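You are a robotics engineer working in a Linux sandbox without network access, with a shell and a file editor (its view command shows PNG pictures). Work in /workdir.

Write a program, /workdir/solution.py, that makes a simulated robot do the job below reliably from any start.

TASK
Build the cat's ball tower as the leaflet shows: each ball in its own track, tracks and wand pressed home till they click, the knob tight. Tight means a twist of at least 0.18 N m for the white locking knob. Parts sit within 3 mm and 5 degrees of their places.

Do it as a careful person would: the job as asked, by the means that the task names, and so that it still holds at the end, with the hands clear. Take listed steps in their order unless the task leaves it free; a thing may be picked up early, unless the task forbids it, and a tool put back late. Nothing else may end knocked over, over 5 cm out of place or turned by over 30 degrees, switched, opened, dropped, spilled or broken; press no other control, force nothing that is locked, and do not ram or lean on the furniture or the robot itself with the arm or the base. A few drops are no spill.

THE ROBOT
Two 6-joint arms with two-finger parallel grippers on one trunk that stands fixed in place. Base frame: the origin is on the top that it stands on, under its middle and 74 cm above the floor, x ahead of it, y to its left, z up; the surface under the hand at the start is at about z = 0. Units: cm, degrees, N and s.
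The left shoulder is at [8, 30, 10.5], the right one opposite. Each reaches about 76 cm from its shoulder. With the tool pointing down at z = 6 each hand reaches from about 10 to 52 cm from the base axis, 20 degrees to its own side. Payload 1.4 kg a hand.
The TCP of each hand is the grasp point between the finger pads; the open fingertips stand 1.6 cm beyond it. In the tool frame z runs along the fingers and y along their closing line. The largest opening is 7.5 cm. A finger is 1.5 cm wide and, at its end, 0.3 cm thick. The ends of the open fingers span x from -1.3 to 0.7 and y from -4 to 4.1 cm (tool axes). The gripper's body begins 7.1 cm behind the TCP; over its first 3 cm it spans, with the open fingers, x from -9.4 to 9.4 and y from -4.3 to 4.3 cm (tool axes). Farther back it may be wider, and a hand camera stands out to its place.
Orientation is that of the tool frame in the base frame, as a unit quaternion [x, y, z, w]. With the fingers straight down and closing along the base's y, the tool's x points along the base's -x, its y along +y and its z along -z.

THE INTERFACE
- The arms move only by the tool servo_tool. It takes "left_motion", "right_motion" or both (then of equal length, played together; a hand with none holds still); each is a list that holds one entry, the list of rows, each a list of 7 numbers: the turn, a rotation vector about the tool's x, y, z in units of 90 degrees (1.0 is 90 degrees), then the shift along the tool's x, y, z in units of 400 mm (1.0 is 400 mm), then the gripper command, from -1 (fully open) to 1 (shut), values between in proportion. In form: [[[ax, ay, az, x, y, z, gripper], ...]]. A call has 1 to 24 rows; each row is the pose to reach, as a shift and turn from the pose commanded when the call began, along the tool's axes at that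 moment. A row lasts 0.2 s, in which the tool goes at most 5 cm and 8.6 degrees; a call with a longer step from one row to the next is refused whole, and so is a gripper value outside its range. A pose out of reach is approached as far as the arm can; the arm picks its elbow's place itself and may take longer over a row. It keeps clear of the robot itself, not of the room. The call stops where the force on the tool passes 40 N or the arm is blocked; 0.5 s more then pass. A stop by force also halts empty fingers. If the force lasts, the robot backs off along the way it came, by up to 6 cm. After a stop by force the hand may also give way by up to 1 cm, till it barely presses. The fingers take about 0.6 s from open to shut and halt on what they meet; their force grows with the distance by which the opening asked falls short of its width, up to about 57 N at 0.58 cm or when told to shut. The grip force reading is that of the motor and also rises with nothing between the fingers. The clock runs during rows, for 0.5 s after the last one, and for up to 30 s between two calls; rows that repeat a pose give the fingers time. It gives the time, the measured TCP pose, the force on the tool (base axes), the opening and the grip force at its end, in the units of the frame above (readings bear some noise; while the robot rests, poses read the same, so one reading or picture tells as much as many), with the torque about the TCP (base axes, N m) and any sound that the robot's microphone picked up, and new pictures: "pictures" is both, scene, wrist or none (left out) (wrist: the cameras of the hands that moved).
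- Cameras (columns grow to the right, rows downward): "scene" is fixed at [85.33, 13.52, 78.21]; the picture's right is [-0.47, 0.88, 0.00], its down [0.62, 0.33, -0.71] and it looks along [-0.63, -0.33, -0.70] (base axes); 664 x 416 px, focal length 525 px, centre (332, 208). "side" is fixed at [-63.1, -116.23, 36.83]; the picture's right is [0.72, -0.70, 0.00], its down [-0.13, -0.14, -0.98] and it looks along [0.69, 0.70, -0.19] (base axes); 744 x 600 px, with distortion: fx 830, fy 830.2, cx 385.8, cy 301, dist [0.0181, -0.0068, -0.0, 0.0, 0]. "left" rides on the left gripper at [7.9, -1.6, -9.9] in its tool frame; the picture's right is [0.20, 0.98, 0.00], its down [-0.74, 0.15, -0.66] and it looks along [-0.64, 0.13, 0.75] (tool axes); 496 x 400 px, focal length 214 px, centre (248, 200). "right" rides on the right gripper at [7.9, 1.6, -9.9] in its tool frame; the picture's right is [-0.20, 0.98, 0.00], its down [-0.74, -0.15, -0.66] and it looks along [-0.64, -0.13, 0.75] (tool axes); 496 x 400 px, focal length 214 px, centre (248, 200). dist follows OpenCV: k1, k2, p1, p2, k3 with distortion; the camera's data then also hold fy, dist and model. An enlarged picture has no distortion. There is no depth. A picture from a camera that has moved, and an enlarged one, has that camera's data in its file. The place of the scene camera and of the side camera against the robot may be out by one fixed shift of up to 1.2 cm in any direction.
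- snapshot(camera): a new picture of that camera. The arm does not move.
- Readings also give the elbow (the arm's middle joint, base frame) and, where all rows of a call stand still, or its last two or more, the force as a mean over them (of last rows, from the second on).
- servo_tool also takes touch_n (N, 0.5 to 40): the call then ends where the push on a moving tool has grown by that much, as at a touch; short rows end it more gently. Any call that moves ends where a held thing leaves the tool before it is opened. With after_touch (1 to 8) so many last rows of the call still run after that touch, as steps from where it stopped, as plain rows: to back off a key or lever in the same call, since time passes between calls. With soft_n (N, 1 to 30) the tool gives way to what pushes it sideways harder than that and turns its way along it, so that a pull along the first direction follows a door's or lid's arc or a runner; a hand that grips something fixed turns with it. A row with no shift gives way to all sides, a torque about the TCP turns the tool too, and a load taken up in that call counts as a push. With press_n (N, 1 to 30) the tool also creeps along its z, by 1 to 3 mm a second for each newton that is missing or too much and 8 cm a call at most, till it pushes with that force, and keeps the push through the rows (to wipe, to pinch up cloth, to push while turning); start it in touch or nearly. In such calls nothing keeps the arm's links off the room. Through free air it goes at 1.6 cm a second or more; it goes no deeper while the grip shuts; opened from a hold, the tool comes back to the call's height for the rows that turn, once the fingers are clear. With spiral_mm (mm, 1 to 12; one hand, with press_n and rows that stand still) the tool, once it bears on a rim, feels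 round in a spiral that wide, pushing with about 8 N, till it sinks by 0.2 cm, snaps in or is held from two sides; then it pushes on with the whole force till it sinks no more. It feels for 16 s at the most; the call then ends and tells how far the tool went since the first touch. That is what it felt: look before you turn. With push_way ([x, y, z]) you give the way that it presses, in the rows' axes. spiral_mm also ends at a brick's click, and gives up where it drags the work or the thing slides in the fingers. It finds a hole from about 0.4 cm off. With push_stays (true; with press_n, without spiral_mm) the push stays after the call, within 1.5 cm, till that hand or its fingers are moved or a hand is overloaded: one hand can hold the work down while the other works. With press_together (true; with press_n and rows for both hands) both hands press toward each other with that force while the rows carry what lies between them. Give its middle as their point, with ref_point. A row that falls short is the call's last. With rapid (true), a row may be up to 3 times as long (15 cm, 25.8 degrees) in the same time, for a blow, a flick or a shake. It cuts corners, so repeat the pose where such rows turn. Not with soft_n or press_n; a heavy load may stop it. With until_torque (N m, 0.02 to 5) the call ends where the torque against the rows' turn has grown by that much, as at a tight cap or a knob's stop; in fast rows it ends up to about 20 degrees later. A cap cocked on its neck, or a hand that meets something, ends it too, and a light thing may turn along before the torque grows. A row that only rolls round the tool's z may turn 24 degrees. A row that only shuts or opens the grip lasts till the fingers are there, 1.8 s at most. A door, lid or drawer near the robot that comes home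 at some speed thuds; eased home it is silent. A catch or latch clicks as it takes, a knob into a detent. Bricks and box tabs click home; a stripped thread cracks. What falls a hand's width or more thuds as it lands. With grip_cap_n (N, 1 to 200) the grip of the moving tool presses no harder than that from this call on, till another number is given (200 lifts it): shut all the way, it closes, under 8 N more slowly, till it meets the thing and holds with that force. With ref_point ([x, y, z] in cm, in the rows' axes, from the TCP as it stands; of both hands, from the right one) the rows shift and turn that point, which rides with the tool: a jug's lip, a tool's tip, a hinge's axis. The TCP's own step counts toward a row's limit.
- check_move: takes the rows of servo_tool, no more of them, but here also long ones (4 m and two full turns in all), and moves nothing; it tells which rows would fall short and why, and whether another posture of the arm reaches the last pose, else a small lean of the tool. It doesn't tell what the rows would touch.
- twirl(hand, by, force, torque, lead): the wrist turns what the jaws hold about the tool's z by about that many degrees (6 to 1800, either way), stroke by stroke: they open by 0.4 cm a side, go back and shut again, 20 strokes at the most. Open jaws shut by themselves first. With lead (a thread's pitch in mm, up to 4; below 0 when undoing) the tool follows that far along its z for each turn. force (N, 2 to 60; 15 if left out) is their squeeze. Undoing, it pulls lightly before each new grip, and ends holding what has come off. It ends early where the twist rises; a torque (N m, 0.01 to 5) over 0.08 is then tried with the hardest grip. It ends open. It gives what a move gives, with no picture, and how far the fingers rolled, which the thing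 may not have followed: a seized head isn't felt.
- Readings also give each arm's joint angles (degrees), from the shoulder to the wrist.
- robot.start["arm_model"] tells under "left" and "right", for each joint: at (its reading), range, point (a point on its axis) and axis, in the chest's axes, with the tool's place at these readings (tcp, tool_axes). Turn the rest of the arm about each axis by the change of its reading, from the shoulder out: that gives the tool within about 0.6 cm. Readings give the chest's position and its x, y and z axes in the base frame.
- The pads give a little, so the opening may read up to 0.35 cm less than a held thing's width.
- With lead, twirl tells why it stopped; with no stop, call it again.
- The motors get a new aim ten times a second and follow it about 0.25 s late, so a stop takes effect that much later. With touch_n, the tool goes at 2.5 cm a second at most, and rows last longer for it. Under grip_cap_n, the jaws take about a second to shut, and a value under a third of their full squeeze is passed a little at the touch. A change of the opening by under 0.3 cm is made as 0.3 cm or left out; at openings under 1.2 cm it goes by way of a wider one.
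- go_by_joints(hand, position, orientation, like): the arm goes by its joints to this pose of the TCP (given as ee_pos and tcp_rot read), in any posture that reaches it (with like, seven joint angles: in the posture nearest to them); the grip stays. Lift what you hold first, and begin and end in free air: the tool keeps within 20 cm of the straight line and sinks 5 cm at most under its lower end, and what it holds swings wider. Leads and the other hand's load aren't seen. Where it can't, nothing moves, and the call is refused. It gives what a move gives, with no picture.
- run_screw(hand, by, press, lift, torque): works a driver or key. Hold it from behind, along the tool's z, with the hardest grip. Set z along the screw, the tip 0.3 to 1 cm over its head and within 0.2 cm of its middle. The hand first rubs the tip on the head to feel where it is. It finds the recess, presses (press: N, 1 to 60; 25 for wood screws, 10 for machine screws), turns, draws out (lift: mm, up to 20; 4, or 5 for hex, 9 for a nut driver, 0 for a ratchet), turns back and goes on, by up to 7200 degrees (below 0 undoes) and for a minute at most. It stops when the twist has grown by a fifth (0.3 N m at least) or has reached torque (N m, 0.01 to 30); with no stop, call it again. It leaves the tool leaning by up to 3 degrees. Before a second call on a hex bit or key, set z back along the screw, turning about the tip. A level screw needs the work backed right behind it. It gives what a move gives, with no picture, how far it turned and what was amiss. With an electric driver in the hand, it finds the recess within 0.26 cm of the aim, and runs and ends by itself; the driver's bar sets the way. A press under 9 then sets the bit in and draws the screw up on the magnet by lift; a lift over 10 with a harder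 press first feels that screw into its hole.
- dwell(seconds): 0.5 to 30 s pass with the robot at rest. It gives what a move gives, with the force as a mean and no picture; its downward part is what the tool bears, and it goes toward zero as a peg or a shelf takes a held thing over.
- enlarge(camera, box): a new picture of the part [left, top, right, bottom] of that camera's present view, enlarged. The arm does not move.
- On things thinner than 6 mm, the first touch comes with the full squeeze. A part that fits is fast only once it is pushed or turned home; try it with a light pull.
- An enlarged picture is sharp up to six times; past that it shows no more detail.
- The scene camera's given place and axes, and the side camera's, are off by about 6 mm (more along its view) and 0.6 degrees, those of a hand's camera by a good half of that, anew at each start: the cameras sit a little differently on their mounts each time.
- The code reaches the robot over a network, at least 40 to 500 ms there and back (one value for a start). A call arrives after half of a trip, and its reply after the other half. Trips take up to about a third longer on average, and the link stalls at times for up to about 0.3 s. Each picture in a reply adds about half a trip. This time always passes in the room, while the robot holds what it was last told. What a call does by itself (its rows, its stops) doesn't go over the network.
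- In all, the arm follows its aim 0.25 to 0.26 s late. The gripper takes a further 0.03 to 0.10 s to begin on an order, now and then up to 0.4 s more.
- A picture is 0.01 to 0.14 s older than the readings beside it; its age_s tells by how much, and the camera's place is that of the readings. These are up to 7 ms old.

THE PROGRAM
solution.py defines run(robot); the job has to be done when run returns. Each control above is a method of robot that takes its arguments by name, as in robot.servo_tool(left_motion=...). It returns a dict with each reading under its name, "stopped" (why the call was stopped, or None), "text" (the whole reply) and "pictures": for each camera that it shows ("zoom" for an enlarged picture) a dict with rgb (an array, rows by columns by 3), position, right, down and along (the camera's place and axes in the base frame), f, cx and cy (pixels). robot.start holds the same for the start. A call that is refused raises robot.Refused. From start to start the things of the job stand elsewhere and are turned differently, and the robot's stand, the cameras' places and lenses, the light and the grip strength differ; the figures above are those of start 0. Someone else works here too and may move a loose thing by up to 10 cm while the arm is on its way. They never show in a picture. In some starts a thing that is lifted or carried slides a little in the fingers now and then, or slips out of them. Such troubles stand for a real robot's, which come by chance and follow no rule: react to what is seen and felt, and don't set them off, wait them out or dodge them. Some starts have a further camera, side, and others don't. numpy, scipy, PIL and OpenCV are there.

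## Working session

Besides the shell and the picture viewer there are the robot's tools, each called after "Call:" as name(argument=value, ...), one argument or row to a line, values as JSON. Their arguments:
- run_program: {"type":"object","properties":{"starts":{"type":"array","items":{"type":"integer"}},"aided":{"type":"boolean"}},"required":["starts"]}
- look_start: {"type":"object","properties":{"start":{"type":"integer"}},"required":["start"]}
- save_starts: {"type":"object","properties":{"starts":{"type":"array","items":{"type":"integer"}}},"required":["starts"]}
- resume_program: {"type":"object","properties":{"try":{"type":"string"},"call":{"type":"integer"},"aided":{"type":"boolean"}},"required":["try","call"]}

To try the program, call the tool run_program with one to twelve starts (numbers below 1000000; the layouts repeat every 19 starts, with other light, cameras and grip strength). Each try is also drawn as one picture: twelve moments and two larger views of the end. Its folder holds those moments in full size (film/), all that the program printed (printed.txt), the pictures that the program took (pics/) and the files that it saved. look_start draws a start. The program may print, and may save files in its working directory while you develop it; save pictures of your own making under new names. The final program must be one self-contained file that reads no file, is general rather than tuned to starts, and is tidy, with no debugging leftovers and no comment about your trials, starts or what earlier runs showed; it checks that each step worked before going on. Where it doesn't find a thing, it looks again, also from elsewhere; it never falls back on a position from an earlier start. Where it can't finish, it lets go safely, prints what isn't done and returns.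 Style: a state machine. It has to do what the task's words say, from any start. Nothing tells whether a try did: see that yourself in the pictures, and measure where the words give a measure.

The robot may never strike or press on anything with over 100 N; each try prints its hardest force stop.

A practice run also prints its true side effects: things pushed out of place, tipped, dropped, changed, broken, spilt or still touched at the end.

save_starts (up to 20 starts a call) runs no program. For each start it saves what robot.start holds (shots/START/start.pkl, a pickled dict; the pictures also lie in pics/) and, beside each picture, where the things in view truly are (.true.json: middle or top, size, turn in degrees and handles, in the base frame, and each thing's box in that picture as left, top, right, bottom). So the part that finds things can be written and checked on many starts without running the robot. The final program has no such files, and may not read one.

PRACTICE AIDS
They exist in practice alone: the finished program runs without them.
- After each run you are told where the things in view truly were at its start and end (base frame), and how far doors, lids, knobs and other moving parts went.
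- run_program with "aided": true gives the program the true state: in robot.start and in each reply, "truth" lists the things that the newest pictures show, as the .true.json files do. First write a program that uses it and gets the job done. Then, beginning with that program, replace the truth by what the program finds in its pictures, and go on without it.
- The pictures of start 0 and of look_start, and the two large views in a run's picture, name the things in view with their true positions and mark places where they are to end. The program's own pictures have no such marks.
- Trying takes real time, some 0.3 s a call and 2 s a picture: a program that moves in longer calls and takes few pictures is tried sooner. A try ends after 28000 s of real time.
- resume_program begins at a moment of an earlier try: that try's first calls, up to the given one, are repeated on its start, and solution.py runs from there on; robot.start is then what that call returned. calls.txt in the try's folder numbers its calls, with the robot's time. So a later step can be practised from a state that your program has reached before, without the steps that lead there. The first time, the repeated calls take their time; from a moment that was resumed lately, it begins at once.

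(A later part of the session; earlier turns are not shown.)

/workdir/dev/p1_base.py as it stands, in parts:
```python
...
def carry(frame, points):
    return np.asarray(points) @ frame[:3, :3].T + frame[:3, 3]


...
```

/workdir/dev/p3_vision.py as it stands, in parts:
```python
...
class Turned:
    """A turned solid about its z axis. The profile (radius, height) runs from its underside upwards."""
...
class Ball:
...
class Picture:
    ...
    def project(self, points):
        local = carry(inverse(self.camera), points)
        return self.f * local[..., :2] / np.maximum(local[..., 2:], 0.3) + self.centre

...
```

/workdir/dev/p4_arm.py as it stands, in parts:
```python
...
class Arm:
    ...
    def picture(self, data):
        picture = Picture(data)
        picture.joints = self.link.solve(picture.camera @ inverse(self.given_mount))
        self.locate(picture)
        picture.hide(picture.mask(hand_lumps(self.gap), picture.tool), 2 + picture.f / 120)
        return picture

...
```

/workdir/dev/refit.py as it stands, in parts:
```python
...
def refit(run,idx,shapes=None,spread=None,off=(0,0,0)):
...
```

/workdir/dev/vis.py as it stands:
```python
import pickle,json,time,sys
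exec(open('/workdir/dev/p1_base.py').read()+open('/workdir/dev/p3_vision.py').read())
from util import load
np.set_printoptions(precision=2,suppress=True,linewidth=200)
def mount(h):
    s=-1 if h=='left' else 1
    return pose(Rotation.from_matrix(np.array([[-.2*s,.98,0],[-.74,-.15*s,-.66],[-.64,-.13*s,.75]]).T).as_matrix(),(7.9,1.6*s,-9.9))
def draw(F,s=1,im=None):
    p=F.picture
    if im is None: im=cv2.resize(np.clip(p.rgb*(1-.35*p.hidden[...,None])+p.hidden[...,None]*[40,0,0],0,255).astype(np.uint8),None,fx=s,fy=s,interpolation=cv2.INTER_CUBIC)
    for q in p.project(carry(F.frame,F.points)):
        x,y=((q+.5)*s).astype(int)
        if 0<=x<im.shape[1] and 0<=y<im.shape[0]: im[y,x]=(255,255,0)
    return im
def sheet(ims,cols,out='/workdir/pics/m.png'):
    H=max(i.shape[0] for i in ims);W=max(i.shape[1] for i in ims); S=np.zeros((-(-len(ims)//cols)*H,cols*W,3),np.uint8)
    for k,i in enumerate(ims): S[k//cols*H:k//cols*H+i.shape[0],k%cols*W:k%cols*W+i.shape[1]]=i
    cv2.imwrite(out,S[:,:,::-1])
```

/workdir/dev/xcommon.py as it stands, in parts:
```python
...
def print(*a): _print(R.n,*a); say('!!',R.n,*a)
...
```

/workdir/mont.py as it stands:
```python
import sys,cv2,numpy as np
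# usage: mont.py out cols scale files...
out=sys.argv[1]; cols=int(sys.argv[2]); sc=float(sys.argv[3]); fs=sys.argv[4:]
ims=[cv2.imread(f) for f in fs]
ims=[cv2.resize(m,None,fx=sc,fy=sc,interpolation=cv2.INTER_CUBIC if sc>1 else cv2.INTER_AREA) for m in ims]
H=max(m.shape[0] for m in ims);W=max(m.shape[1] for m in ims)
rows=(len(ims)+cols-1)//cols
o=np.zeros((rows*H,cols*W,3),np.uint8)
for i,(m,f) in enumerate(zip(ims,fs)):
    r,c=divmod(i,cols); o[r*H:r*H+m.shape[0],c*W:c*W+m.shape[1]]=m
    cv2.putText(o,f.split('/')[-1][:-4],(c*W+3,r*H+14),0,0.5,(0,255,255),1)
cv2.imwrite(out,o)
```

```bash
cd /workdir; grep -v " fit\|STATE regrip\|STATE screw" runs/016_start9/say.txt | cut -c1-250 | head -120
```

```text
185 STATE approach knob left 30 0 t 338.8
196 STATE grasp knob left 30 0 t 356.6
201 STATE carry_over knob left 30 55 t 365.5
   offset [-0.45 -0.59  3.1 ] [('knob', [23.9, 17.2, 20.3], 2, 5.0), ('foot', [24.4, 17.8, 3.0], 0, 33.0)]
205 STATE align knob left 30 55 t 373.2
   offset [0.02 0.13 2.1 ] [('knob', [24.4, 17.9, 19.3], 0, 5.0), ('foot', [24.4, 17.8, 3.0], 0, 33.0)]
   offset [0.07 0.07 1.46] [('knob', [24.4, 17.8, 18.7], 0, 5.0), ('foot', [24.4, 17.8, 3.0], 0, 33.0)]
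   offset [ 0.09 -0.03  1.3 ] [('knob', [24.5, 17.7, 18.5], 0, 5.0), ('foot', [24.4, 17.8, 3.0], 0, 33.0)]
   offset [ 0.07 -0.06  1.35] [('knob', [24.5, 17.7, 18.6], 0, 5.0), ('foot', [24.4, 17.8, 3.0], 0, 33.0)]
   offset [ 0.05 -0.03  1.33] [('knob', [24.4, 17.7, 18.6], 0, 5.0), ('foot', [24.4, 17.8, 3.0], 0, 33.0)]
222 STATE start_knob knob left 30 55 t 387.5
   offset [-0.11  0.11  0.93] [('knob', [24.3, 17.8, 18.2], 0, 5.0), ('foot', [24.4, 17.8, 3.0], 0, 33.0)]
   offset [-0.06 -0.02  1.27] [('knob', [24.3, 17.7, 18.5], 0, 5.0), ('foot', [24.4, 17.8, 3.0], 0, 33.0)]
   offset [-0.12 -0.08  0.94] [('knob', [24.3, 17.7, 18.2], 0, 5.0), ('foot', [24.4, 17.8, 3.0], 0, 33.0)]
   offset [-0.07 -0.02  1.32] [('knob', [24.3, 17.7, 18.6], 0, 5.0), ('foot', [24.4, 17.8, 3.0], 0, 33.0)]
   offset [0.01 0.   0.64] [('knob', [24.4, 17.8, 17.9], 0, 6.0), ('foot', [24.3, 17.8, 3.0], 0, 33.0)]
241    call {'until_torque': 0.15, 'press_n': 2} [ 0.08 -0.34  0.63] [-0.94  1.94] F [-1.7  1.5  7.3] M [-0.14  0.74  0.13] gap 3.22  [('knob', [24.4, 17.7, 17.8], 0, -101.0), ('foot', [24.4, 17.8, 3.0], 0, 33.0)]
   offset [-0.02  0.01  0.59] [('knob', [24.4, 17.7, 17.8], 0, -101.0), ('foot', [24.4, 17.8, 3.0], 0, 33.0)]
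250    call {'until_torque': 0.15, 'press_n': 2} [-0.1   0.06  0.48] [-0.73  1.3 ] F [-2.9  1.7  8. ] M [-0.11  0.58  0.16] gap 3.24  [('knob', [24.3, 17.8, 17.8], 0, 161.0), ('foot', [24.4, 17.8, 3.0], 0, 32.0)]
257    call {'until_torque': 0.15, 'press_n': 2} [-0.09  0.04  0.44] [-0.76  1.1 ] F [-3.3  1.9  7.1] M [-0.21  0.47  0.12] gap 3.24  [('knob', [24.2, 17.9, 17.7], 0, 63.0), ('foot', [24.2, 17.9, 3.0], 0, 31.0)]
264    call {'until_torque': 0.15, 'press_n': 2} [ 0.13 -0.08  0.44] [-1.69  1.51] F [-2.2  1.   8.6] M [-0.22  0.71  0.14] gap 3.31  [('knob', [24.3, 17.9, 17.7], 0, -34.0), ('foot', [24.4, 17.9, 3.0], 0, 29.0)]
271    call {'until_torque': 0.15, 'press_n': 2} [0.06 0.05 0.34] [-1.72  1.25] F [-3.9  1.   6.5] M [-0.12  0.34  0.15] gap 3.31  [('knob', [24.4, 17.8, 17.6], 0, -134.0), ('foot', [24.4, 17.8, 3.0], 0, 29.0)]
278    call {'until_torque': 0.15, 'press_n': 2} [-0.12  0.14  0.29] [-1.04  1.13] F [-3.1  1.3  8.8] M [-0.15  0.61  0.1 ] gap 3.24  [('knob', [24.3, 18.0, 17.6], 0, 127.0), ('foot', [24.3, 18.0, 3.0], 0, 27.0)]
285    call {'until_torque': 0.15, 'press_n': 2} [-0.04  0.02  0.25] [-1.05  0.98] F [-3.2  1.6  8.4] M [-0.1   0.36  0.15] gap 3.24  [('knob', [24.2, 18.0, 17.5], 0, 29.0), ('foot', [24.2, 18.1, 3.0], 0, 26.0)]
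293    call {'until_torque': 0.15, 'press_n': 2} [ 0.06 -0.01  0.18] [-1.53  1.58] F [-2.7  1.2  7.2] M [-0.07  0.56  0.09] gap 3.24  [('knob', [24.2, 18.0, 17.5], 0, -68.0), ('foot', [24.2, 18.0, 3.0], 0, 26.0)]
300    call {'until_torque': 0.15, 'press_n': 2} [-0.02 -0.16  0.19] [-1.2   2.17] F [-2.   2.4  9.1] M [-0.31  0.81  0.13] gap 3.29  [('knob', [24.2, 18.0, 17.5], 0, -165.0), ('foot', [24.3, 18.0, 3.0], 0, 25.0)]
308    call {'until_torque': 0.15, 'press_n': 2} [0.02 0.03 0.11] [-1.39  1.13] F [-4.4  1.4  6.6] M [-0.19  0.28  0.12] gap 3.31  [('knob', [24.3, 18.0, 17.4], 0, 98.0), ('foot', [24.3, 18.0, 3.0], 0, 25.0)]
315    call {'until_torque': 0.15, 'press_n': 2} [ 0.   -0.05  0.1 ] [-1.09  1.4 ] F [-2.2  0.5  7.3] M [-0.12  0.72  0.19] gap 3.29  [('knob', [24.3, 18.0, 17.3], 0, -1.0), ('foot', [24.3, 18.0, 3.0], 0, 25.0)]
322    call {'until_torque': 0.15, 'press_n': 2} [-0.03  0.05  0.02] [-1.54  1.05] F [-3.4  2.4  6.7] M [-0.29  0.3   0.12] gap 3.24  [('knob', [24.2, 18.0, 17.3], 0, -100.0), ('foot', [24.2, 18.0, 3.0], 0, 25.0)]
329    call {'until_torque': 0.15, 'press_n': 2} [-0.08 -0.04 -0.04] [-1.08  1.21] F [-2.7  0.6  8. ] M [-0.07  0.59  0.13] gap 3.24  [('knob', [24.2, 18.1, 17.2], 0, 162.0), ('foot', [24.2, 18.1, 3.0], 0, 25.0)]
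337    call {'until_torque': 0.15, 'press_n': 2} [0.04 0.01 0.05] [-0.87  0.29] F [0.5 1.8 1.7] M [ 0.19  0.21 -0.14] gap 3.24 stopped in row 4 (left hand): the torque grew by the amount asked; the commanded pose is now the measured one [('knob', [24
343 STATE tighten_knob knob left 18 50 t 656.2
344    call {'press_n': 8} [ 0.04 -0.05 -0.03] [-1.84  0.82] F [ 2.3 -2.9 13. ] M [0.52 0.37 0.08] gap 3.29  [('knob', [24.2, 18.1, 17.2], 0, 144.0), ('foot', [24.2, 18.1, 3.0], 0, 25.0)]
345    call {} [ 0.1   0.01 -0.04] [-2.62  1.24] F [ 1.1 -4.6 12.8] M [0.55 0.26 0.11] gap 3.29  [('knob', [24.2, 18.1, 17.2], 0, 141.0), ('foot', [24.2, 18.1, 3.0], 0, 25.0)]
346    call {} [ 0.11  0.   -0.05] [-2.91  1.4 ] F [-0.6 -4.5 11.6] M [0.29 0.22 0.09] gap 3.29  [('knob', [24.2, 18.1, 17.2], 0, 138.0), ('foot', [24.2, 18.1, 3.0], 0, 25.0)]
347    call {} [ 0.11 -0.03 -0.05] [-2.76  1.64] F [-1.  -4.2 11. ] M [ 0.1  -0.02  0.12] gap 3.29  [('knob', [24.2, 18.1, 17.2], 0, 135.0), ('foot', [24.2, 18.1, 3.0], 0, 25.0)]
348    call {} [ 0.12 -0.03 -0.04] [-2.81  1.66] F [-1.7 -4.5 11.5] M [0.23 0.13 0.11] gap 3.29  [('knob', [24.2, 18.1, 17.2], 0, 132.0), ('foot', [24.2, 18.1, 3.0], 0, 25.0)]
349    call {} [ 0.14 -0.05 -0.05] [-2.65  1.82] F [-1.6 -3.2 10. ] M [ 0.08 -0.1   0.16] gap 3.29  [('knob', [24.2, 18.1, 17.2], 0, 128.0), ('foot', [24.2, 18.1, 3.0], 0, 25.0)]
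350    call {} [ 0.13 -0.05 -0.05] [-2.6   1.92] F [ 0.2 -3.7 11. ] M [ 0.24 -0.04  0.1 ] gap 3.29  [('knob', [24.2, 18.1, 17.2], 0, 126.0), ('foot', [24.2, 18.1, 3.0], 0, 25.0)]
351    call {} [ 0.13 -0.08 -0.05] [-2.56  2.4 ] F [-1.4 -3.8 10.8] M [0.22 0.11 0.13] gap 3.29  [('knob', [24.2, 18.1, 17.2], 0, 122.0), ('foot', [24.2, 18.1, 3.0], 0, 25.0)]
352    call {} [ 0.13 -0.09 -0.06] [-2.44  2.24] F [-1.5 -2.  10.1] M [0.02 0.05 0.12] gap 3.29  [('knob', [24.2, 18.0, 17.2], 0, 120.0), ('foot', [24.2, 18.1, 3.0], 0, 24.0)]
353    call {} [ 0.13 -0.08 -0.06] [-2.4   2.48] F [-2.3 -2.4 10.7] M [0.17 0.01 0.15] gap 3.29  [('knob', [24.2, 18.1, 17.2], 0, 116.0), ('foot', [24.2, 18.1, 3.0], 0, 24.0)]
354    call {} [ 0.14 -0.09 -0.06] [-2.28  2.46] F [-1.5 -2.4 10.1] M [ 0.05 -0.05  0.12] gap 3.29  [('knob', [24.2, 18.0, 17.2], 0, 114.0), ('foot', [24.2, 18.1, 3.0], 0, 24.0)]
355    call {} [ 0.14 -0.09 -0.05] [-2.26  2.71] F [-1.6 -3.  10.2] M [ 0.19 -0.01  0.15] gap 3.29  [('knob', [24.2, 18.1, 17.2], 0, 110.0), ('foot', [24.2, 18.1, 3.0], 0, 24.0)]
356    call {} [ 0.13 -0.09 -0.06] [-2.17  2.66] F [-1.4 -2.7 10. ] M [0.08 0.07 0.16] gap 3.29  [('knob', [24.2, 18.0, 17.2], 0, 108.0), ('foot', [24.2, 18.1, 3.0], 0, 24.0)]
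357    call {} [ 0.13 -0.11 -0.06] [-2.01  3.  ] F [-1.1 -2.6  9.9] M [0.03 0.04 0.15] gap 3.29  [('knob', [24.2, 18.0, 17.2], 0, 104.0), ('foot', [24.2, 18.1, 3.0], 0, 24.0)]
358    call {} [ 0.12 -0.11 -0.06] [-1.81  3.01] F [-1.7 -1.5  9.2] M [0.03 0.05 0.13] gap 3.29  [('knob', [24.2, 18.0, 17.2], 0, 101.0), ('foot', [24.2, 18.1, 3.0], 0, 24.0)]
359    call {} [ 0.13 -0.11 -0.06] [-1.83  3.11] F [-1.6 -2.5  7.8] M [0.09 0.11 0.14] gap 3.29  [('knob', [24.2, 18.0, 17.2], 0, 98.0), ('foot', [24.2, 18.0, 3.0], 0, 24.0)]
360    call {} [ 0.13 -0.12 -0.06] [-1.7   3.37] F [-1.1 -1.9 10.4] M [0.1  0.06 0.12] gap 3.29  [('knob', [24.2, 18.0, 17.2], 0, 95.0), ('foot', [24.2, 18.0, 3.0], 0, 24.0)]
361    call {} [ 0.12 -0.11 -0.12] [-1.4   3.36] F [-5.5  0.6  8.7] M [0.   0.02 0.12] gap 3.29  [('knob', [24.2, 18.0, 17.2], 0, 92.0), ('foot', [24.2, 18.0, 3.0], 0, 24.0)]
362    call {} [ 0.16 -0.1  -0.05] [-0.98  3.43] F [-6.1  0.4  4. ] M [ 0.1  -0.45  0.13] gap 3.29  [('knob', [24.2, 18.0, 17.2], 0, 89.0), ('foot', [24.2, 18.0, 3.0], 0, 24.0)]
363    call {} [ 0.12 -0.11 -0.06] [-0.96  3.32] F [-5.8  0.4  3.9] M [ 0.14 -0.18  0.12] gap 3.29  [('knob', [24.2, 18.0, 17.2], 0, 86.0), ('foot', [24.2, 18.0, 3.0], 0, 24.0)]
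364    call {} [ 0.13 -0.11 -0.07] [-0.78  3.08] F [-7.4  0.6  3.7] M [-0.1  -0.27  0.08] gap 3.29  [('knob', [24.2, 18.0, 17.2], 0, 83.0), ('foot', [24.2, 18.0, 3.0], 0, 24.0)]
365    call {} [ 0.12 -0.11 -0.06] [-0.61  3.51] F [-7.5 -0.1  3.3] M [ 0.14 -0.29  0.13] gap 3.29  [('knob', [24.2, 18.0, 17.2], 0, 80.0), ('foot', [24.2, 18.0, 3.0], 0, 24.0)]
366    call {} [ 0.12 -0.12 -0.07] [-0.4   3.36] F [-6.6 -0.7  2.8] M [ 0.04 -0.45  0.1 ] gap 3.29  [('knob', [24.2, 18.0, 17.2], 0, 77.0), ('foot', [24.2, 18.0, 3.0], 0, 24.0)]
367    call {} [ 0.12 -0.11 -0.07] [-0.33  3.28] F [-7.5 -0.1  4.1] M [ 0.1  -0.5   0.12] gap 3.29  [('knob', [24.2, 18.0, 17.2], 0, 74.0), ('foot', [24.2, 18.0, 3.0], 0, 24.0)]
368    call {} [ 0.11 -0.12 -0.08] [-0.01  3.45] F [-6.6 -0.4  3.7] M [ 0.14 -0.26  0.08] gap 3.29  [('knob', [24.2, 18.0, 17.2], 0, 70.0), ('foot', [24.2, 18.0, 3.0], 0, 24.0)]
369    call {} [ 0.1  -0.13 -0.08] [0.12 3.42] F [-6.   0.5  4.1] M [-0.05 -0.17  0.12] gap 3.29  [('knob', [24.2, 18.0, 17.2], 0, 68.0), ('foot', [24.2, 18.0, 3.0], 0, 24.0)]
370    call {} [ 0.1  -0.12 -0.06] [0.37 3.47] F [-6.2 -0.2  3.7] M [ 0.19 -0.12  0.12] gap 3.29  [('knob', [24.2, 18.0, 17.2], 0, 65.0), ('foot', [24.2, 18.0, 3.0], 0, 24.0)]
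371    call {} [ 0.09 -0.11 -0.07] [0.55 3.41] F [-5.9 -1.6  4.9] M [ 0.24 -0.22  0.12] gap 3.29  [('knob', [24.2, 18.0, 17.2], 0, 61.0), ('foot', [24.2, 18.0, 3.0], 0, 24.0)]
372    call {} [ 0.1  -0.11 -0.07] [0.71 3.3 ] F [-5.7 -0.4  5.1] M [ 0.12 -0.35  0.14] gap 3.29  [('knob', [24.3, 18.0, 17.2], 0, 58.0), ('foot', [24.2, 18.0, 3.0], 0, 24.0)]
373    call {} [ 0.09 -0.1  -0.08] [0.82 3.36] F [-6.6 -0.5  4.2] M [ 0.16 -0.18  0.15] gap 3.29  [('knob', [24.3, 18.0, 17.2], 0, 55.0), ('foot', [24.2, 18.0, 3.0], 0, 24.0)]
374    call {} [ 0.09 -0.11 -0.08] [1.14 3.52] F [-6.  -0.2  3.7] M [ 0.03 -0.38  0.09] gap 3.29  [('knob', [24.3, 18.0, 17.2], 0, 52.0), ('foot', [24.2, 18.0, 3.0], 0, 24.0)]
375    call {} [ 0.09 -0.11 -0.08] [1.3  3.24] F [-7.3  1.1  3.2] M [-0.12 -0.4   0.08] gap 3.29  [('knob', [24.3, 18.0, 17.2], 0, 49.0), ('foot', [24.3, 18.0, 3.0], 0, 24.0)]
376    call {} [ 0.09 -0.11 -0.09] [1.57 3.17] F [-6.8  1.   2.4] M [-0.16 -0.39  0.13] gap 3.29  [('knob', [24.3, 18.0, 17.2], 0, 46.0), ('foot', [24.3, 18.0, 3.0], 0, 24.0)]
377    call {} [ 0.09 -0.11 -0.09] [1.79 3.17] F [-5.8  1.7  5. ] M [ 0.01 -0.34  0.1 ] gap 3.29  [('knob', [24.3, 18.0, 17.2], 0, 43.0), ('foot', [24.3, 18.0, 3.0], 0, 24.0)]
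378    call {'press_n': 1} [ 0.11 -0.11 -0.09] [1.72 3.15] F [-5.3  0.6  5. ] M [ 0.01 -0.42  0.11] gap 3.29  [('knob', [24.3, 18.0, 17.2], 0, 43.0), ('foot', [24.3, 18.0, 3.0], 0, 24.0)]
385    call {'until_torque': 0.15, 'press_n': 2} [ 0.13 -0.13 -0.05] [-1.11  0.96] F [1.2 1.5 0.5] M [ 0.05  0.12 -0.19] gap 3.24 stopped in row 12 (left hand): the torque grew by the amount asked; the commanded pose is now the measured one [('knob',
392 STATE tighten_knob knob left 18 50 t 737.7
393    call {'press_n': 8} [ 0.06 -0.04 -0.11] [-0.87  0.45] F [ 1.1 -2.6 11.8] M [0.62 0.28 0.14] gap 3.24  [('knob', [24.3, 18.0, 17.2], 0, -11.0), ('foot', [24.3, 17.9, 3.0], 0, 23.0)]
394    call {} [ 0.01  0.07 -0.14] [-1.32  0.72] F [ 0.2 -3.7 11.9] M [ 0.56 -0.11  0.31] gap 3.24  [('knob', [24.2, 18.0, 17.2], 0, -13.0), ('foot', [24.2, 18.0, 3.0], 0, 22.0)]
395    call {} [ 0.    0.04 -0.15] [-1.51  0.93] F [-0.1 -4.  12.2] M [0.25 0.15 0.42] gap 3.24  [('knob', [24.2, 18.0, 17.2], 0, -15.0), ('foot', [24.2, 18.0, 3.0], 0, 22.0)]
396    call {} [ 0.01  0.02 -0.15] [-1.58  0.94] F [-1.9 -2.2 10.8] M [-0.1   0.02  0.47] gap 3.24  [('knob', [24.2, 18.0, 17.2], 0, -18.0), ('foot', [24.2, 18.0, 3.0], 0, 22.0)]
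397    call {} [ 0.02  0.05 -0.15] [-1.42  1.12] F [-1.8 -2.8 10.8] M [0.2  0.   0.63] gap 3.24  [('knob', [24.2, 18.0, 17.2], 0, -20.0), ('foot', [24.2, 18.0, 3.0], 0, 22.0)]
398    call {} [ 0.02  0.04 -0.15] [-1.49  1.13] F [-1.1 -3.4 11.2] M [0.08 0.1  0.68] gap 3.24  [('knob', [24.2, 18.0, 17.2], 0, -22.0), ('foot', [24.2, 18.0, 3.0], 0, 22.0)]
!! 398 The knob is tight, with about 0.55 N m.
399    call {} [-0.01 -0.02 -0.15] [-1.36  0.97] F [-4.   4.3  4.1] M [-0.19 -0.14  0.16] gap 3.24  [('knob', [24.2, 18.0, 17.2], 0, -22.0), ('foot', [24.2, 18.0, 3.0], 0, 22.0)]
400    call {'press_n': 1} [-0.01 -0.03 -0.15] [-1.36  0.97] F [-3.2  3.1  5.3] M [-0.23 -0.04  0.19] gap 3.24  [('knob', [24.2, 18.0, 17.2], 0, -22.0), ('foot', [24.2, 18.0, 3.0], 0, 22.0)]
400 STATE release knob left 18 50 t 752.0
402 STATE verify knob left 18 50 t 755.6
404 STATE choose knob left 18 50 t 755.6
404 STATE approach wand left 44 0 t 755.6
414 STATE grasp wand left 44 0 t 772.5
416 STATE carry_over wand left 44 0 t 776.9
!! 420 carry_over: the foot is not where it was
420 STATE search wand left 44 0 t 784.6
463 STATE carry_over wand left 44 0 t 853.2
!! 468 carry_over: the foot is not where it was
468 STATE search wand left 44 0 t 869.1
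511 STATE carry_over wand left 44 0 t 937.1
!! 516 carry_over: the foot is not where it was
516 STATE search wand left 44 0 t 952.9
559 STATE carry_over wand left 44 0 t 1021.6
!! 564 carry_over: the foot is not where it was
564 STATE search wand left 44 0 t 1037.7
605 STATE carry_over wand left 44 0 t 1103.1
!! 610 carry_over: the foot is not where it was
610 STATE search wand left 44 0 t 1117.1
653 STATE carry_over wand left 44 0 t 1185.7
!! 658 carry_over: the foot is not where it was
658 STATE search wand left 44 0 t 1201.8
701 STATE carry_over wand left 44 0 t 1269.3
!! 706 carry_over: the foot is not where it was
706 STATE search wand left 44 0 t 1285.3
747 STATE carry_over wand left 44 0 t 1349.6
!! 752 carry_over: the foot is not where it was
752 STATE search wand left 44 0 t 1363.4
795 STATE carry_over wand left 44 0 t 1431.5
!! 800 carry_over: the foot is not where it was
800 STATE search wand left 44 0 t 1447.4
843 STATE carry_over wand left 44 0 t 1515.5
!! 848 carry_over: the foot is not where it was
848 STATE search wand left 44 0 t 1531.6
891 STATE carry_over wand left 44 0 t 1599.3
!! 896 carry_over: the foot is not where it was
896 STATE search wand left 44 0 t 1615.1
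937 STATE carry_over wand left 44 0 t 1680.2
!! 942 carry_over: the foot is not where it was
942 STATE search wand left 44 0 t 1694.0
985 STATE carry_over wand left 44 0 t 1762.0
```

```bash
cd /workdir; grep -A12 "^404 STATE approach" runs/016_start9/say.txt | cut -c1-200; n=$(grep -A12 "^404 STATE approach" runs/016_start9/say.txt | grep -o "fit[0-9]*" | sed 's/fit//' | head -6); python mont.py pics/m.png 3 1 $(for i in $n; do printf "runs/016_start9/fit%03d.jpg " $i; done)
```

```text
404 STATE approach wand left 44 0 t 755.6
  fit61 407 red2 sup 0.72 col 0.87 seen 1.00 sd 0.02 0.16 [ 37.72 -22.35   0.52] axis [0.44 0.34] chg [ 0.64 -0.88 -0.18]
  fit62 411 red2 sup 0.64 col 0.89 seen 1.00 sd 0.02 0.19 [ 38.02 -22.03   0.63] axis [0.34 0.35] chg [ 1.04 -1.46 -0.07]
  fit63 414 red2 sup 0.65 col 0.90 seen 1.00 sd 0.03 0.22 [ 38.06 -22.     0.69] axis [0.3  0.47] chg [ 0.92 -1.22 -0.01]
414 STATE grasp wand left 44 0 t 772.5
416 STATE carry_over wand left 44 0 t 776.9
  fit64 420 red2 sup 0.69 col 0.84 seen 0.68 sd 0.03 0.48 [23.73 17.61 20.72] axis [0.78 1.42] chg [-0.01 -0.11 -0.01]
  fit65 420 purple3 sup 0.00 col 0.00 seen 0.00 sd 1.00 2.00 [23.85 17.68  0.01] axis [0. 0.] chg [0. 0. 0.]
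!! 420 carry_over: the foot is not where it was
420 STATE search wand left 44 0 t 784.6
  fit66 463 purple3 sup 0.64 col 0.82 seen 0.43 sd 0.01 0.09 [23.13 17.86  0.01] axis [-0.13 -0.15] chg [1.37 1.41 0.01]
463 STATE carry_over wand left 44 0 t 853.2
  fit67 468 red2 sup 0.70 col 0.84 seen 0.68 sd 0.03 0.48 [22.97 18.13 20.01] axis [0.84 0.32] chg [ 0.03 -0.14 -0.06]
```

View /workdir/pics/m.png

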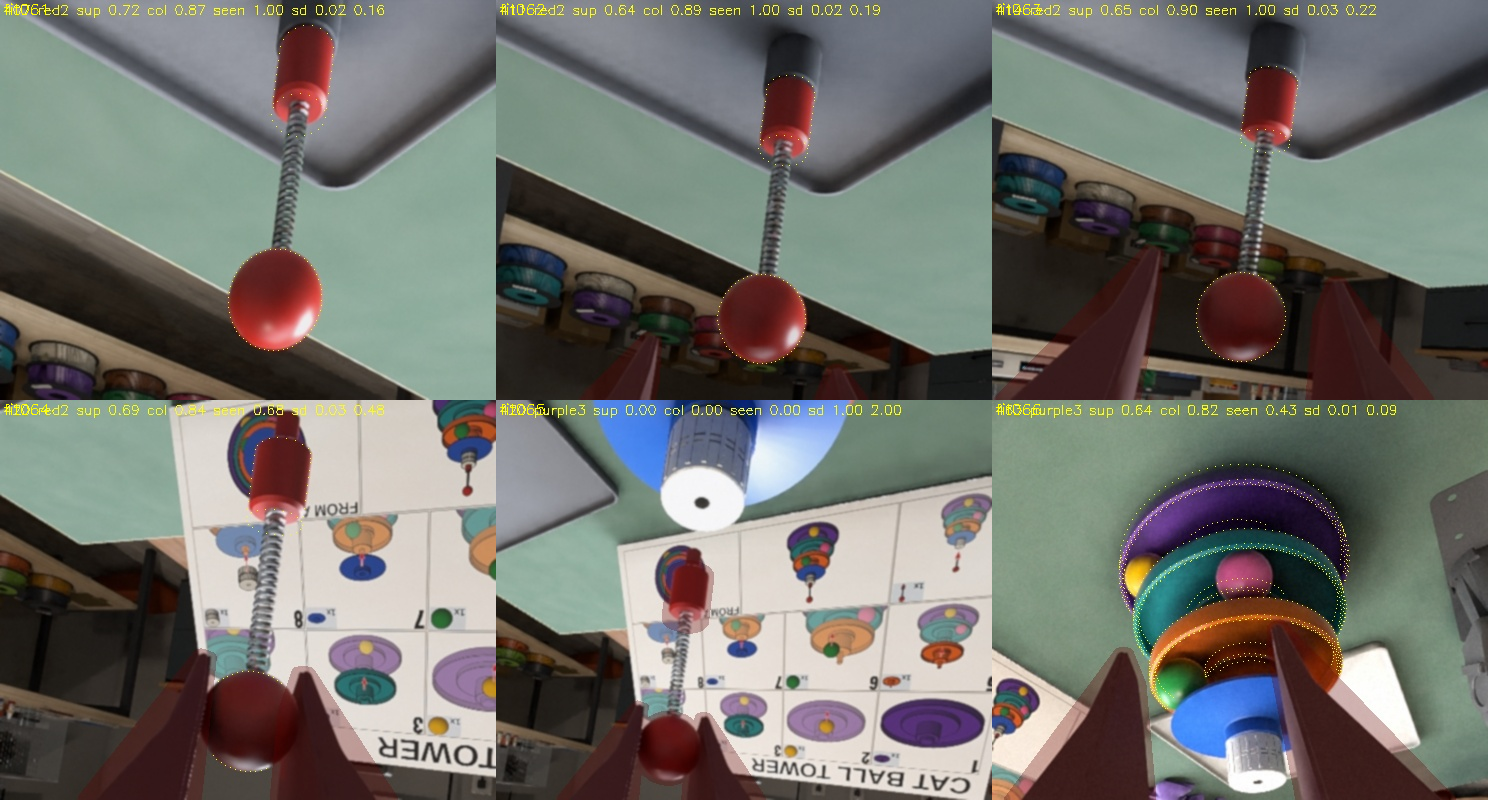

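```bash
cd /workdir/dev; cat > q.py <<'E'
from refit import *
from scipy.optimize import minimize
def W(p):
    r,lo,hi,c,pr,tip,bz=p
    return [Turned('red',[(pr-.05,tip),(pr,tip+.05),(pr,lo),(r,lo),(r,hi-c),(r-c,hi)]),Ball('red',1.2,bz)]
p=[.7,1.,2.55,.1,.28,0.,7.8]
ims=[]
for i in (61,64):
    F=refit('016_start9',i,W(p)); print(F.support,F.place,np.degrees(F.axis[:2]))
    im=draw(F,5); c=(F.picture.project(carry(F.frame,[0,0,1.5]))*5).astype(int); y=max(c[1]-400,0); ims.append(im[y:y+800,c[0]-300:c[0]+300])
    if i==64: c=(F.picture.project(carry(F.frame,[0,0,7.8]))*5).astype(int); ims.append(im[c[1]-400:c[1]+400,c[0]-300:c[0]+300])
sheet(ims,3)
E
python q.py
```

```text
0.7150995396862375 [ 37.73 -22.37   0.52] [0.45 0.4 ]
0.8274793049030228 [23.71 17.62 20.73] [0.81 1.38]
```

View /workdir/pics/m.png

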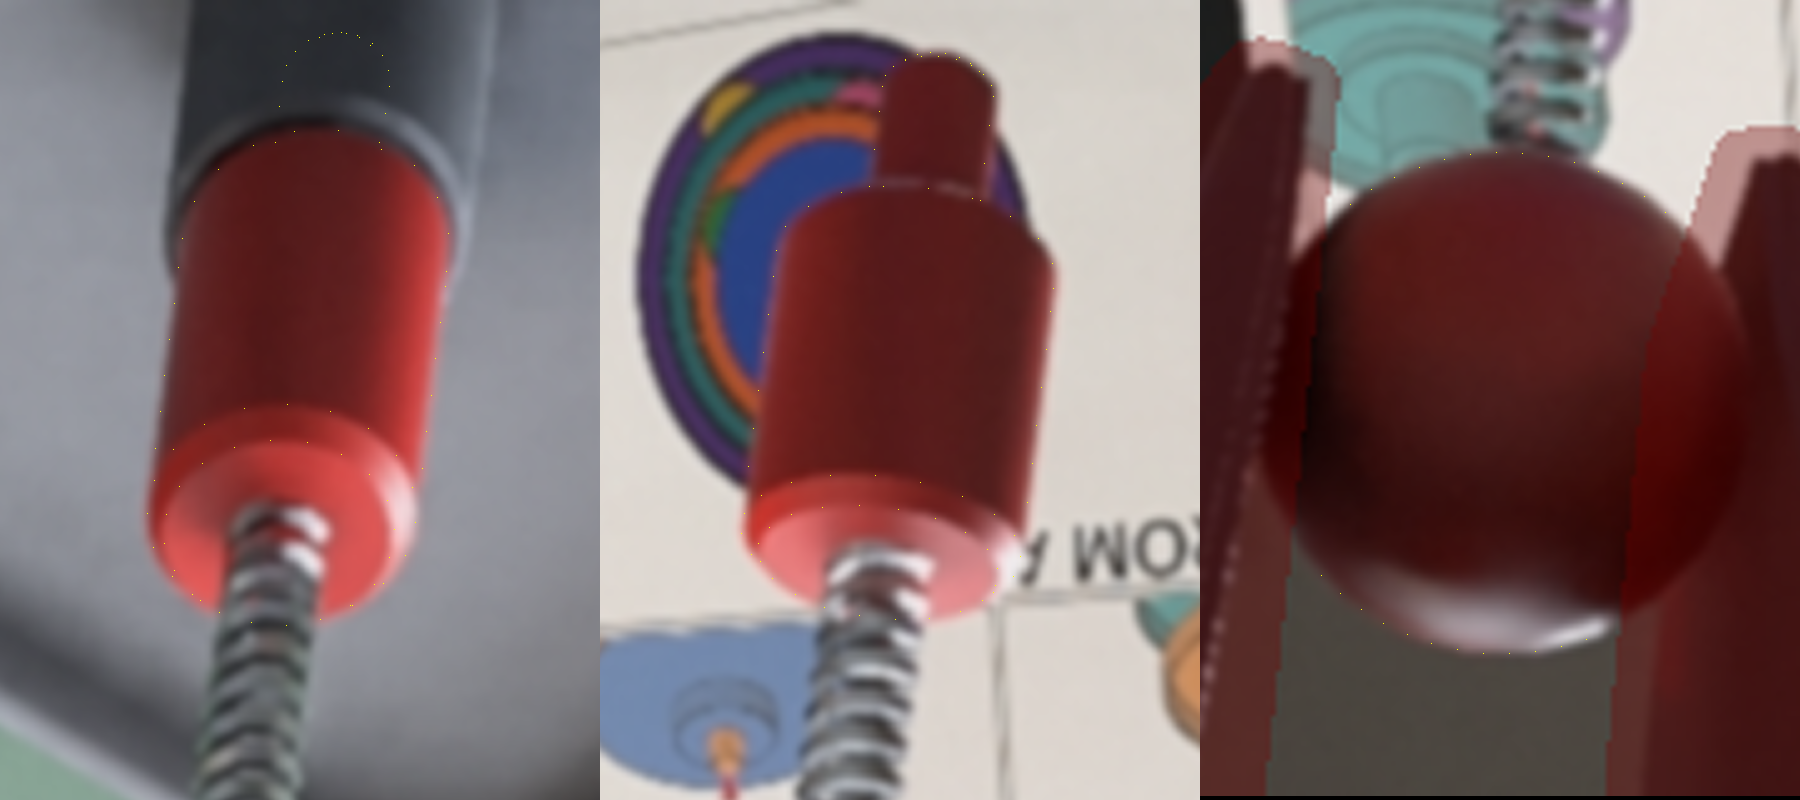

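```bash
cd /workdir/dev; ls -la; wc -l p1_base.py p3_vision.py p4_arm.py p5_job.py; cat mk.sh; cat p1_base.py
```

```text
total 636
drwxr-xr-x 2 agent agent   4096 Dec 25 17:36 .
drwxr-xr-x 8 agent agent   4096 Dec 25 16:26 ..
-rw-r--r-- 1 agent agent    415 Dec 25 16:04 an1.py
-rw-r--r-- 1 agent agent   2174 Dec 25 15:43 ba0.py
-rw-r--r-- 1 agent agent   2837 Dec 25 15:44 ba1.py
-rw-r--r-- 1 agent agent    777 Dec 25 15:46 ba2.py
-rw-r--r-- 1 agent agent   1824 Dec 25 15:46 cal.py
-rw-r--r-- 1 agent agent   1947 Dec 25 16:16 cs.py
-rw-r--r-- 1 agent agent   2179 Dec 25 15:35 e1.py
-rw-r--r-- 1 agent agent   1732 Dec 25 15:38 e2.py
-rw-r--r-- 1 agent agent   1176 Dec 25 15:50 e3.py
-rw-r--r-- 1 agent agent   2030 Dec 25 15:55 feas.py
-rw-r--r-- 1 agent agent   1784 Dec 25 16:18 fing.py
-rw-r--r-- 1 agent agent   3057 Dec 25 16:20 fing2.py
-rw-r--r-- 1 agent agent   4483 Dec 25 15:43 fit0.py
-rw-r--r-- 1 agent agent   1023 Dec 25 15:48 fr.py
-rw-r--r-- 1 agent agent   1548 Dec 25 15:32 geo.py
-rw-r--r-- 1 agent agent    993 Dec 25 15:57 lag.py
-rw-r--r-- 1 agent agent   4685 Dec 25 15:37 lib0.py
-rw-r--r-- 1 agent agent    389 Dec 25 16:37 mk.sh
-rw-r--r-- 1 agent agent   1977 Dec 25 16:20 mounts.pkl
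-rw-r--r-- 1 agent agent   6598 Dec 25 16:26 p1_base.py
-rw-r--r-- 1 agent agent   4563 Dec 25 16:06 p2_arm.py
-rw-r--r-- 1 agent agent  21105 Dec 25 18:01 p3_vision.py
-rw-r--r-- 1 agent agent  10002 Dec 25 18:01 p4_arm.py
-rw-r--r-- 1 agent agent  27451 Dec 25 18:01 p5_job.py
-rw-r--r-- 1 agent agent    619 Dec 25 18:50 q.py
-rw-r--r-- 1 agent agent   1247 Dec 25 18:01 refit.py
-rw-r--r-- 1 agent agent    862 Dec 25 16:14 showlog.py
-rw-r--r-- 1 agent agent   1492 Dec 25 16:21 t1.py
-rw-r--r-- 1 agent agent    530 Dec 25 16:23 t2.py
-rw-r--r-- 1 agent agent   1494 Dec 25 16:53 t3.py
-rw-r--r-- 1 agent agent    553 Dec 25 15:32 util.py
-rw-r--r-- 1 agent agent 198728 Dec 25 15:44 views.pkl
-rw-r--r-- 1 agent agent 198768 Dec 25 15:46 views2.pkl
-rw-r--r-- 1 agent agent   1050 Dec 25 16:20 vis.py
-rw-r--r-- 1 agent agent   2959 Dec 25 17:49 x.py
-rw-r--r-- 1 agent agent   1922 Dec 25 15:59 x1.py
-rw-r--r-- 1 agent agent   2520 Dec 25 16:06 x2.py
-rw-r--r-- 1 agent agent   1679 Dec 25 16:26 x3.py
-rw-r--r-- 1 agent agent    221 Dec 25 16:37 x4.py
-rw-r--r-- 1 agent agent   1658 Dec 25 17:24 x5.py
-rw-r--r-- 1 agent agent   1542 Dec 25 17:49 x6.py
-rw-r--r-- 1 agent agent   1326 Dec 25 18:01 xcommon.py
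-rw-r--r-- 1 agent agent   2337 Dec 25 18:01 xdebug.py
-rw-r--r-- 1 agent agent    950 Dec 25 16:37 xlog.py
  158 p1_base.py
  379 p3_vision.py
  197 p4_arm.py
  587 p5_job.py
 1321 total
cd /workdir/dev; cat p1_base.py p3_vision.py p4_arm.py p5_job.py xlog.py xdebug.py > ../solution.py
if [ -n "$2" ]; then python -c "
import pickle,base64
print('RESUME=',base64.b64encode(pickle.load(open('../runs/$2/check.pkl','rb'))[$3]));print('RESUME_N=$3')" >> ../solution.py; else echo "RESUME=None" >> ../solution.py; fi
cat $1 >> ../solution.py; python -m py_compile ../solution.py
"""Builds the cat's ball tower with two soft arms and their hand cameras.

The job is a state machine (class Job, at the end). Below it lie the arm (kinematics,
friction compensation, self-calibration), the planner (which hand, how far it leans) and
the vision (colour search, then an edge fit of each part's known turned profile).
Lengths are in cm. Angles are in radians unless they are called degrees.
"""
from collections import namedtuple

import cv2
import numpy as np
from scipy.spatial.transform import Rotation

UP = np.array([0.0, 0.0, 1.0])
DEG = np.pi / 180
HANDS = ("left", "right")
WIDE_OPEN = 7.5


# ---------------------------------------------------------------- geometry

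def turn(vector):
    return Rotation.from_rotvec(vector).as_matrix()


def turn_of(matrix):
    return Rotation.from_matrix(matrix).as_rotvec()


def pose(rotation=None, position=(0.0, 0.0, 0.0)):
    result = np.eye(4)
    if rotation is not None:
        result[:3, :3] = rotation
    result[:3, 3] = position
    return result


def inverse(frame):
    return pose(frame[:3, :3].T, -frame[:3, :3].T @ frame[:3, 3])


def carry(frame, points):
    return np.asarray(points) @ frame[:3, :3].T + frame[:3, 3]


def shifted(frame, shift):
    return pose(frame[:3, :3], frame[:3, 3] + shift)


def unit(vector):
    vector = np.asarray(vector, float)
    return vector / np.maximum(np.linalg.norm(vector, axis=-1, keepdims=True), 1e-9)


def swing(source, target):
    """The smallest rotation that takes one direction to another."""
    axis = np.cross(source, target)
    return turn(unit(axis) * np.arctan2(np.linalg.norm(axis), np.dot(source, target)))


def angle_between(first, second):
    return float(np.arccos(np.clip(np.dot(unit(first), unit(second)), -1, 1)))


def about(axis, angle):
    """Rotation about the x, y or z axis (0, 1 or 2)."""
    c, s = np.cos(angle), np.sin(angle)
    i, j = (axis + 1) % 3, (axis + 2) % 3
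    result = np.eye(3)
    result[i, i], result[i, j], result[j, i], result[j, j] = c, -s, s, c
    return result


FINGERS_DOWN = np.diag([-1.0, 1.0, -1.0])


def attitude(heading, lean):
    """Fingers down, their tips leaning towards the heading, their closing line level."""
    return about(2, heading) @ about(1, -lean) @ FINGERS_DOWN


# ---------------------------------------------------------------- kinematics

class Linkage:
    """Closed-form kinematics. Joints: yaw, shoulder, elbow, wrist pitch, side tilt, roll."""

    def __init__(self, model, chest):
        at, limits = np.radians(model["at"]), np.radians(model["range"])
        points, axes = np.array(model["point"]) + chest, np.array(model["axis"])
        self.base = points[0, :2]
        self.shoulder_out = np.linalg.norm(points[1, :2] - self.base)
        self.shoulder_up = points[1, 2]
        self.upper = np.linalg.norm(points[3] - points[1])
        self.fore = np.linalg.norm(points[4] - points[3])
        self.crook = at[1] + at[3] - np.arccos((points[4, 2] - points[3, 2]) / self.fore)
        centre = points[6] + axes[6] * np.dot(points[5] - points[6], axes[6])
        self.drop = np.linalg.norm(centre - points[4])
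        self.tool = np.array(model["tool_axes"]) @ (np.array(model["tcp"]) + chest - centre)
        side = (limits[5, 1] - limits[5, 0]) / 2
        self.low = np.array([-140 * DEG, limits[1, 0], self.crook, limits[4, 0], -side, limits[6, 0]])
        self.high = np.array([140 * DEG, limits[1, 1], limits[3, 1], limits[4, 1], side, limits[6, 1]])

    def chain(self, q):
        """Shoulder, elbow, wrist and wrist centre, and the tool's pose."""
        out = np.array([np.cos(q[0]), np.sin(q[0]), 0.0])
        points = [np.r_[self.base, self.shoulder_up] + self.shoulder_out * out]
        slopes = (q[1], q[1] + q[2] - self.crook, q[1] + q[2] + q[3])
        for length, slope in zip((self.upper, self.fore, self.drop), slopes):
            points.append(points[-1] + length * (np.sin(slope) * out + np.cos(slope) * UP))
        rotation = (about(2, q[0]) @ about(1, slopes[2] - np.pi) @ about(0, q[4])
                    @ FINGERS_DOWN @ about(2, q[5]))
        return np.array(points), pose(rotation, points[-1] + rotation @ self.tool)

    def forward(self, q):
        return self.chain(q)[1]

    def solve(self, frame):
        """Joints for a tool pose. Beyond the reach the elbow comes out below its limit."""
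        centre = frame[:3, 3] - frame[:3, :3] @ self.tool
        offset = centre[:2] - self.base
        yaw = np.arctan2(offset[1], offset[0])
        local = about(2, -yaw) @ frame[:3, :3] @ FINGERS_DOWN
        pitch = np.arctan2(local[0, 2], local[2, 2])
        side = -np.arcsin(np.clip(local[1, 2], -1, 1))
        roll = -np.arctan2(local[1, 0], local[1, 1])
        out = np.hypot(*offset) + self.drop * np.sin(pitch) - self.shoulder_out
        up = centre[2] + self.drop * np.cos(pitch) - self.shoulder_up
        cosine = (out ** 2 + up ** 2 - self.upper ** 2 - self.fore ** 2) / (2 * self.upper * self.fore)
        bend = np.arccos(max(cosine, -1)) if cosine <= 1 else -np.sqrt(cosine - 1)
        shoulder = np.arctan2(out, up) - np.arctan2(self.fore * np.sin(bend), self.upper + self.fore * np.cos(bend))
        elbow = bend + self.crook
        return np.array([yaw, shoulder, elbow, np.pi + pitch - shoulder - elbow, side, roll])

    def slack(self, q):
        """Distance from the nearest joint limit; a nearly straight elbow counts as one."""
        return min(np.min(q - self.low), np.min(self.high - q), (q[2] - self.crook - 14 * DEG) / 2)

    def jacobian(self, q):
        """Shift and turn of the tool (base axes) for each joint."""
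        points, frame = self.chain(q)
        across = np.array([-np.sin(q[0]), np.cos(q[0]), 0.0])
        side = np.cross(across, unit(points[2] - points[3]))
        axes = np.array([UP, across, across, across, side, frame[:3, 2]])
        pivots = np.array([np.r_[self.base, 0.0], *points, points[3]])
        return np.vstack([np.cross(axes, frame[:3, 3] - pivots).T, axes.T])

    def heading(self, position):
        return np.arctan2(position[1] - self.base[1], position[0] - self.base[0])

    def radius(self, position):
        return np.hypot(position[1] - self.base[1], position[0] - self.base[0])

    def point(self, heading, radius, height):
        return np.r_[self.base + radius * np.array([np.cos(heading), np.sin(heading)]), height]

    def aimed(self, position, lean, twist=0.0):
        """A tool pose that leans away from the arm's base, twisted about the vertical."""
        return pose(attitude(self.heading(position) + twist, lean), position)
```

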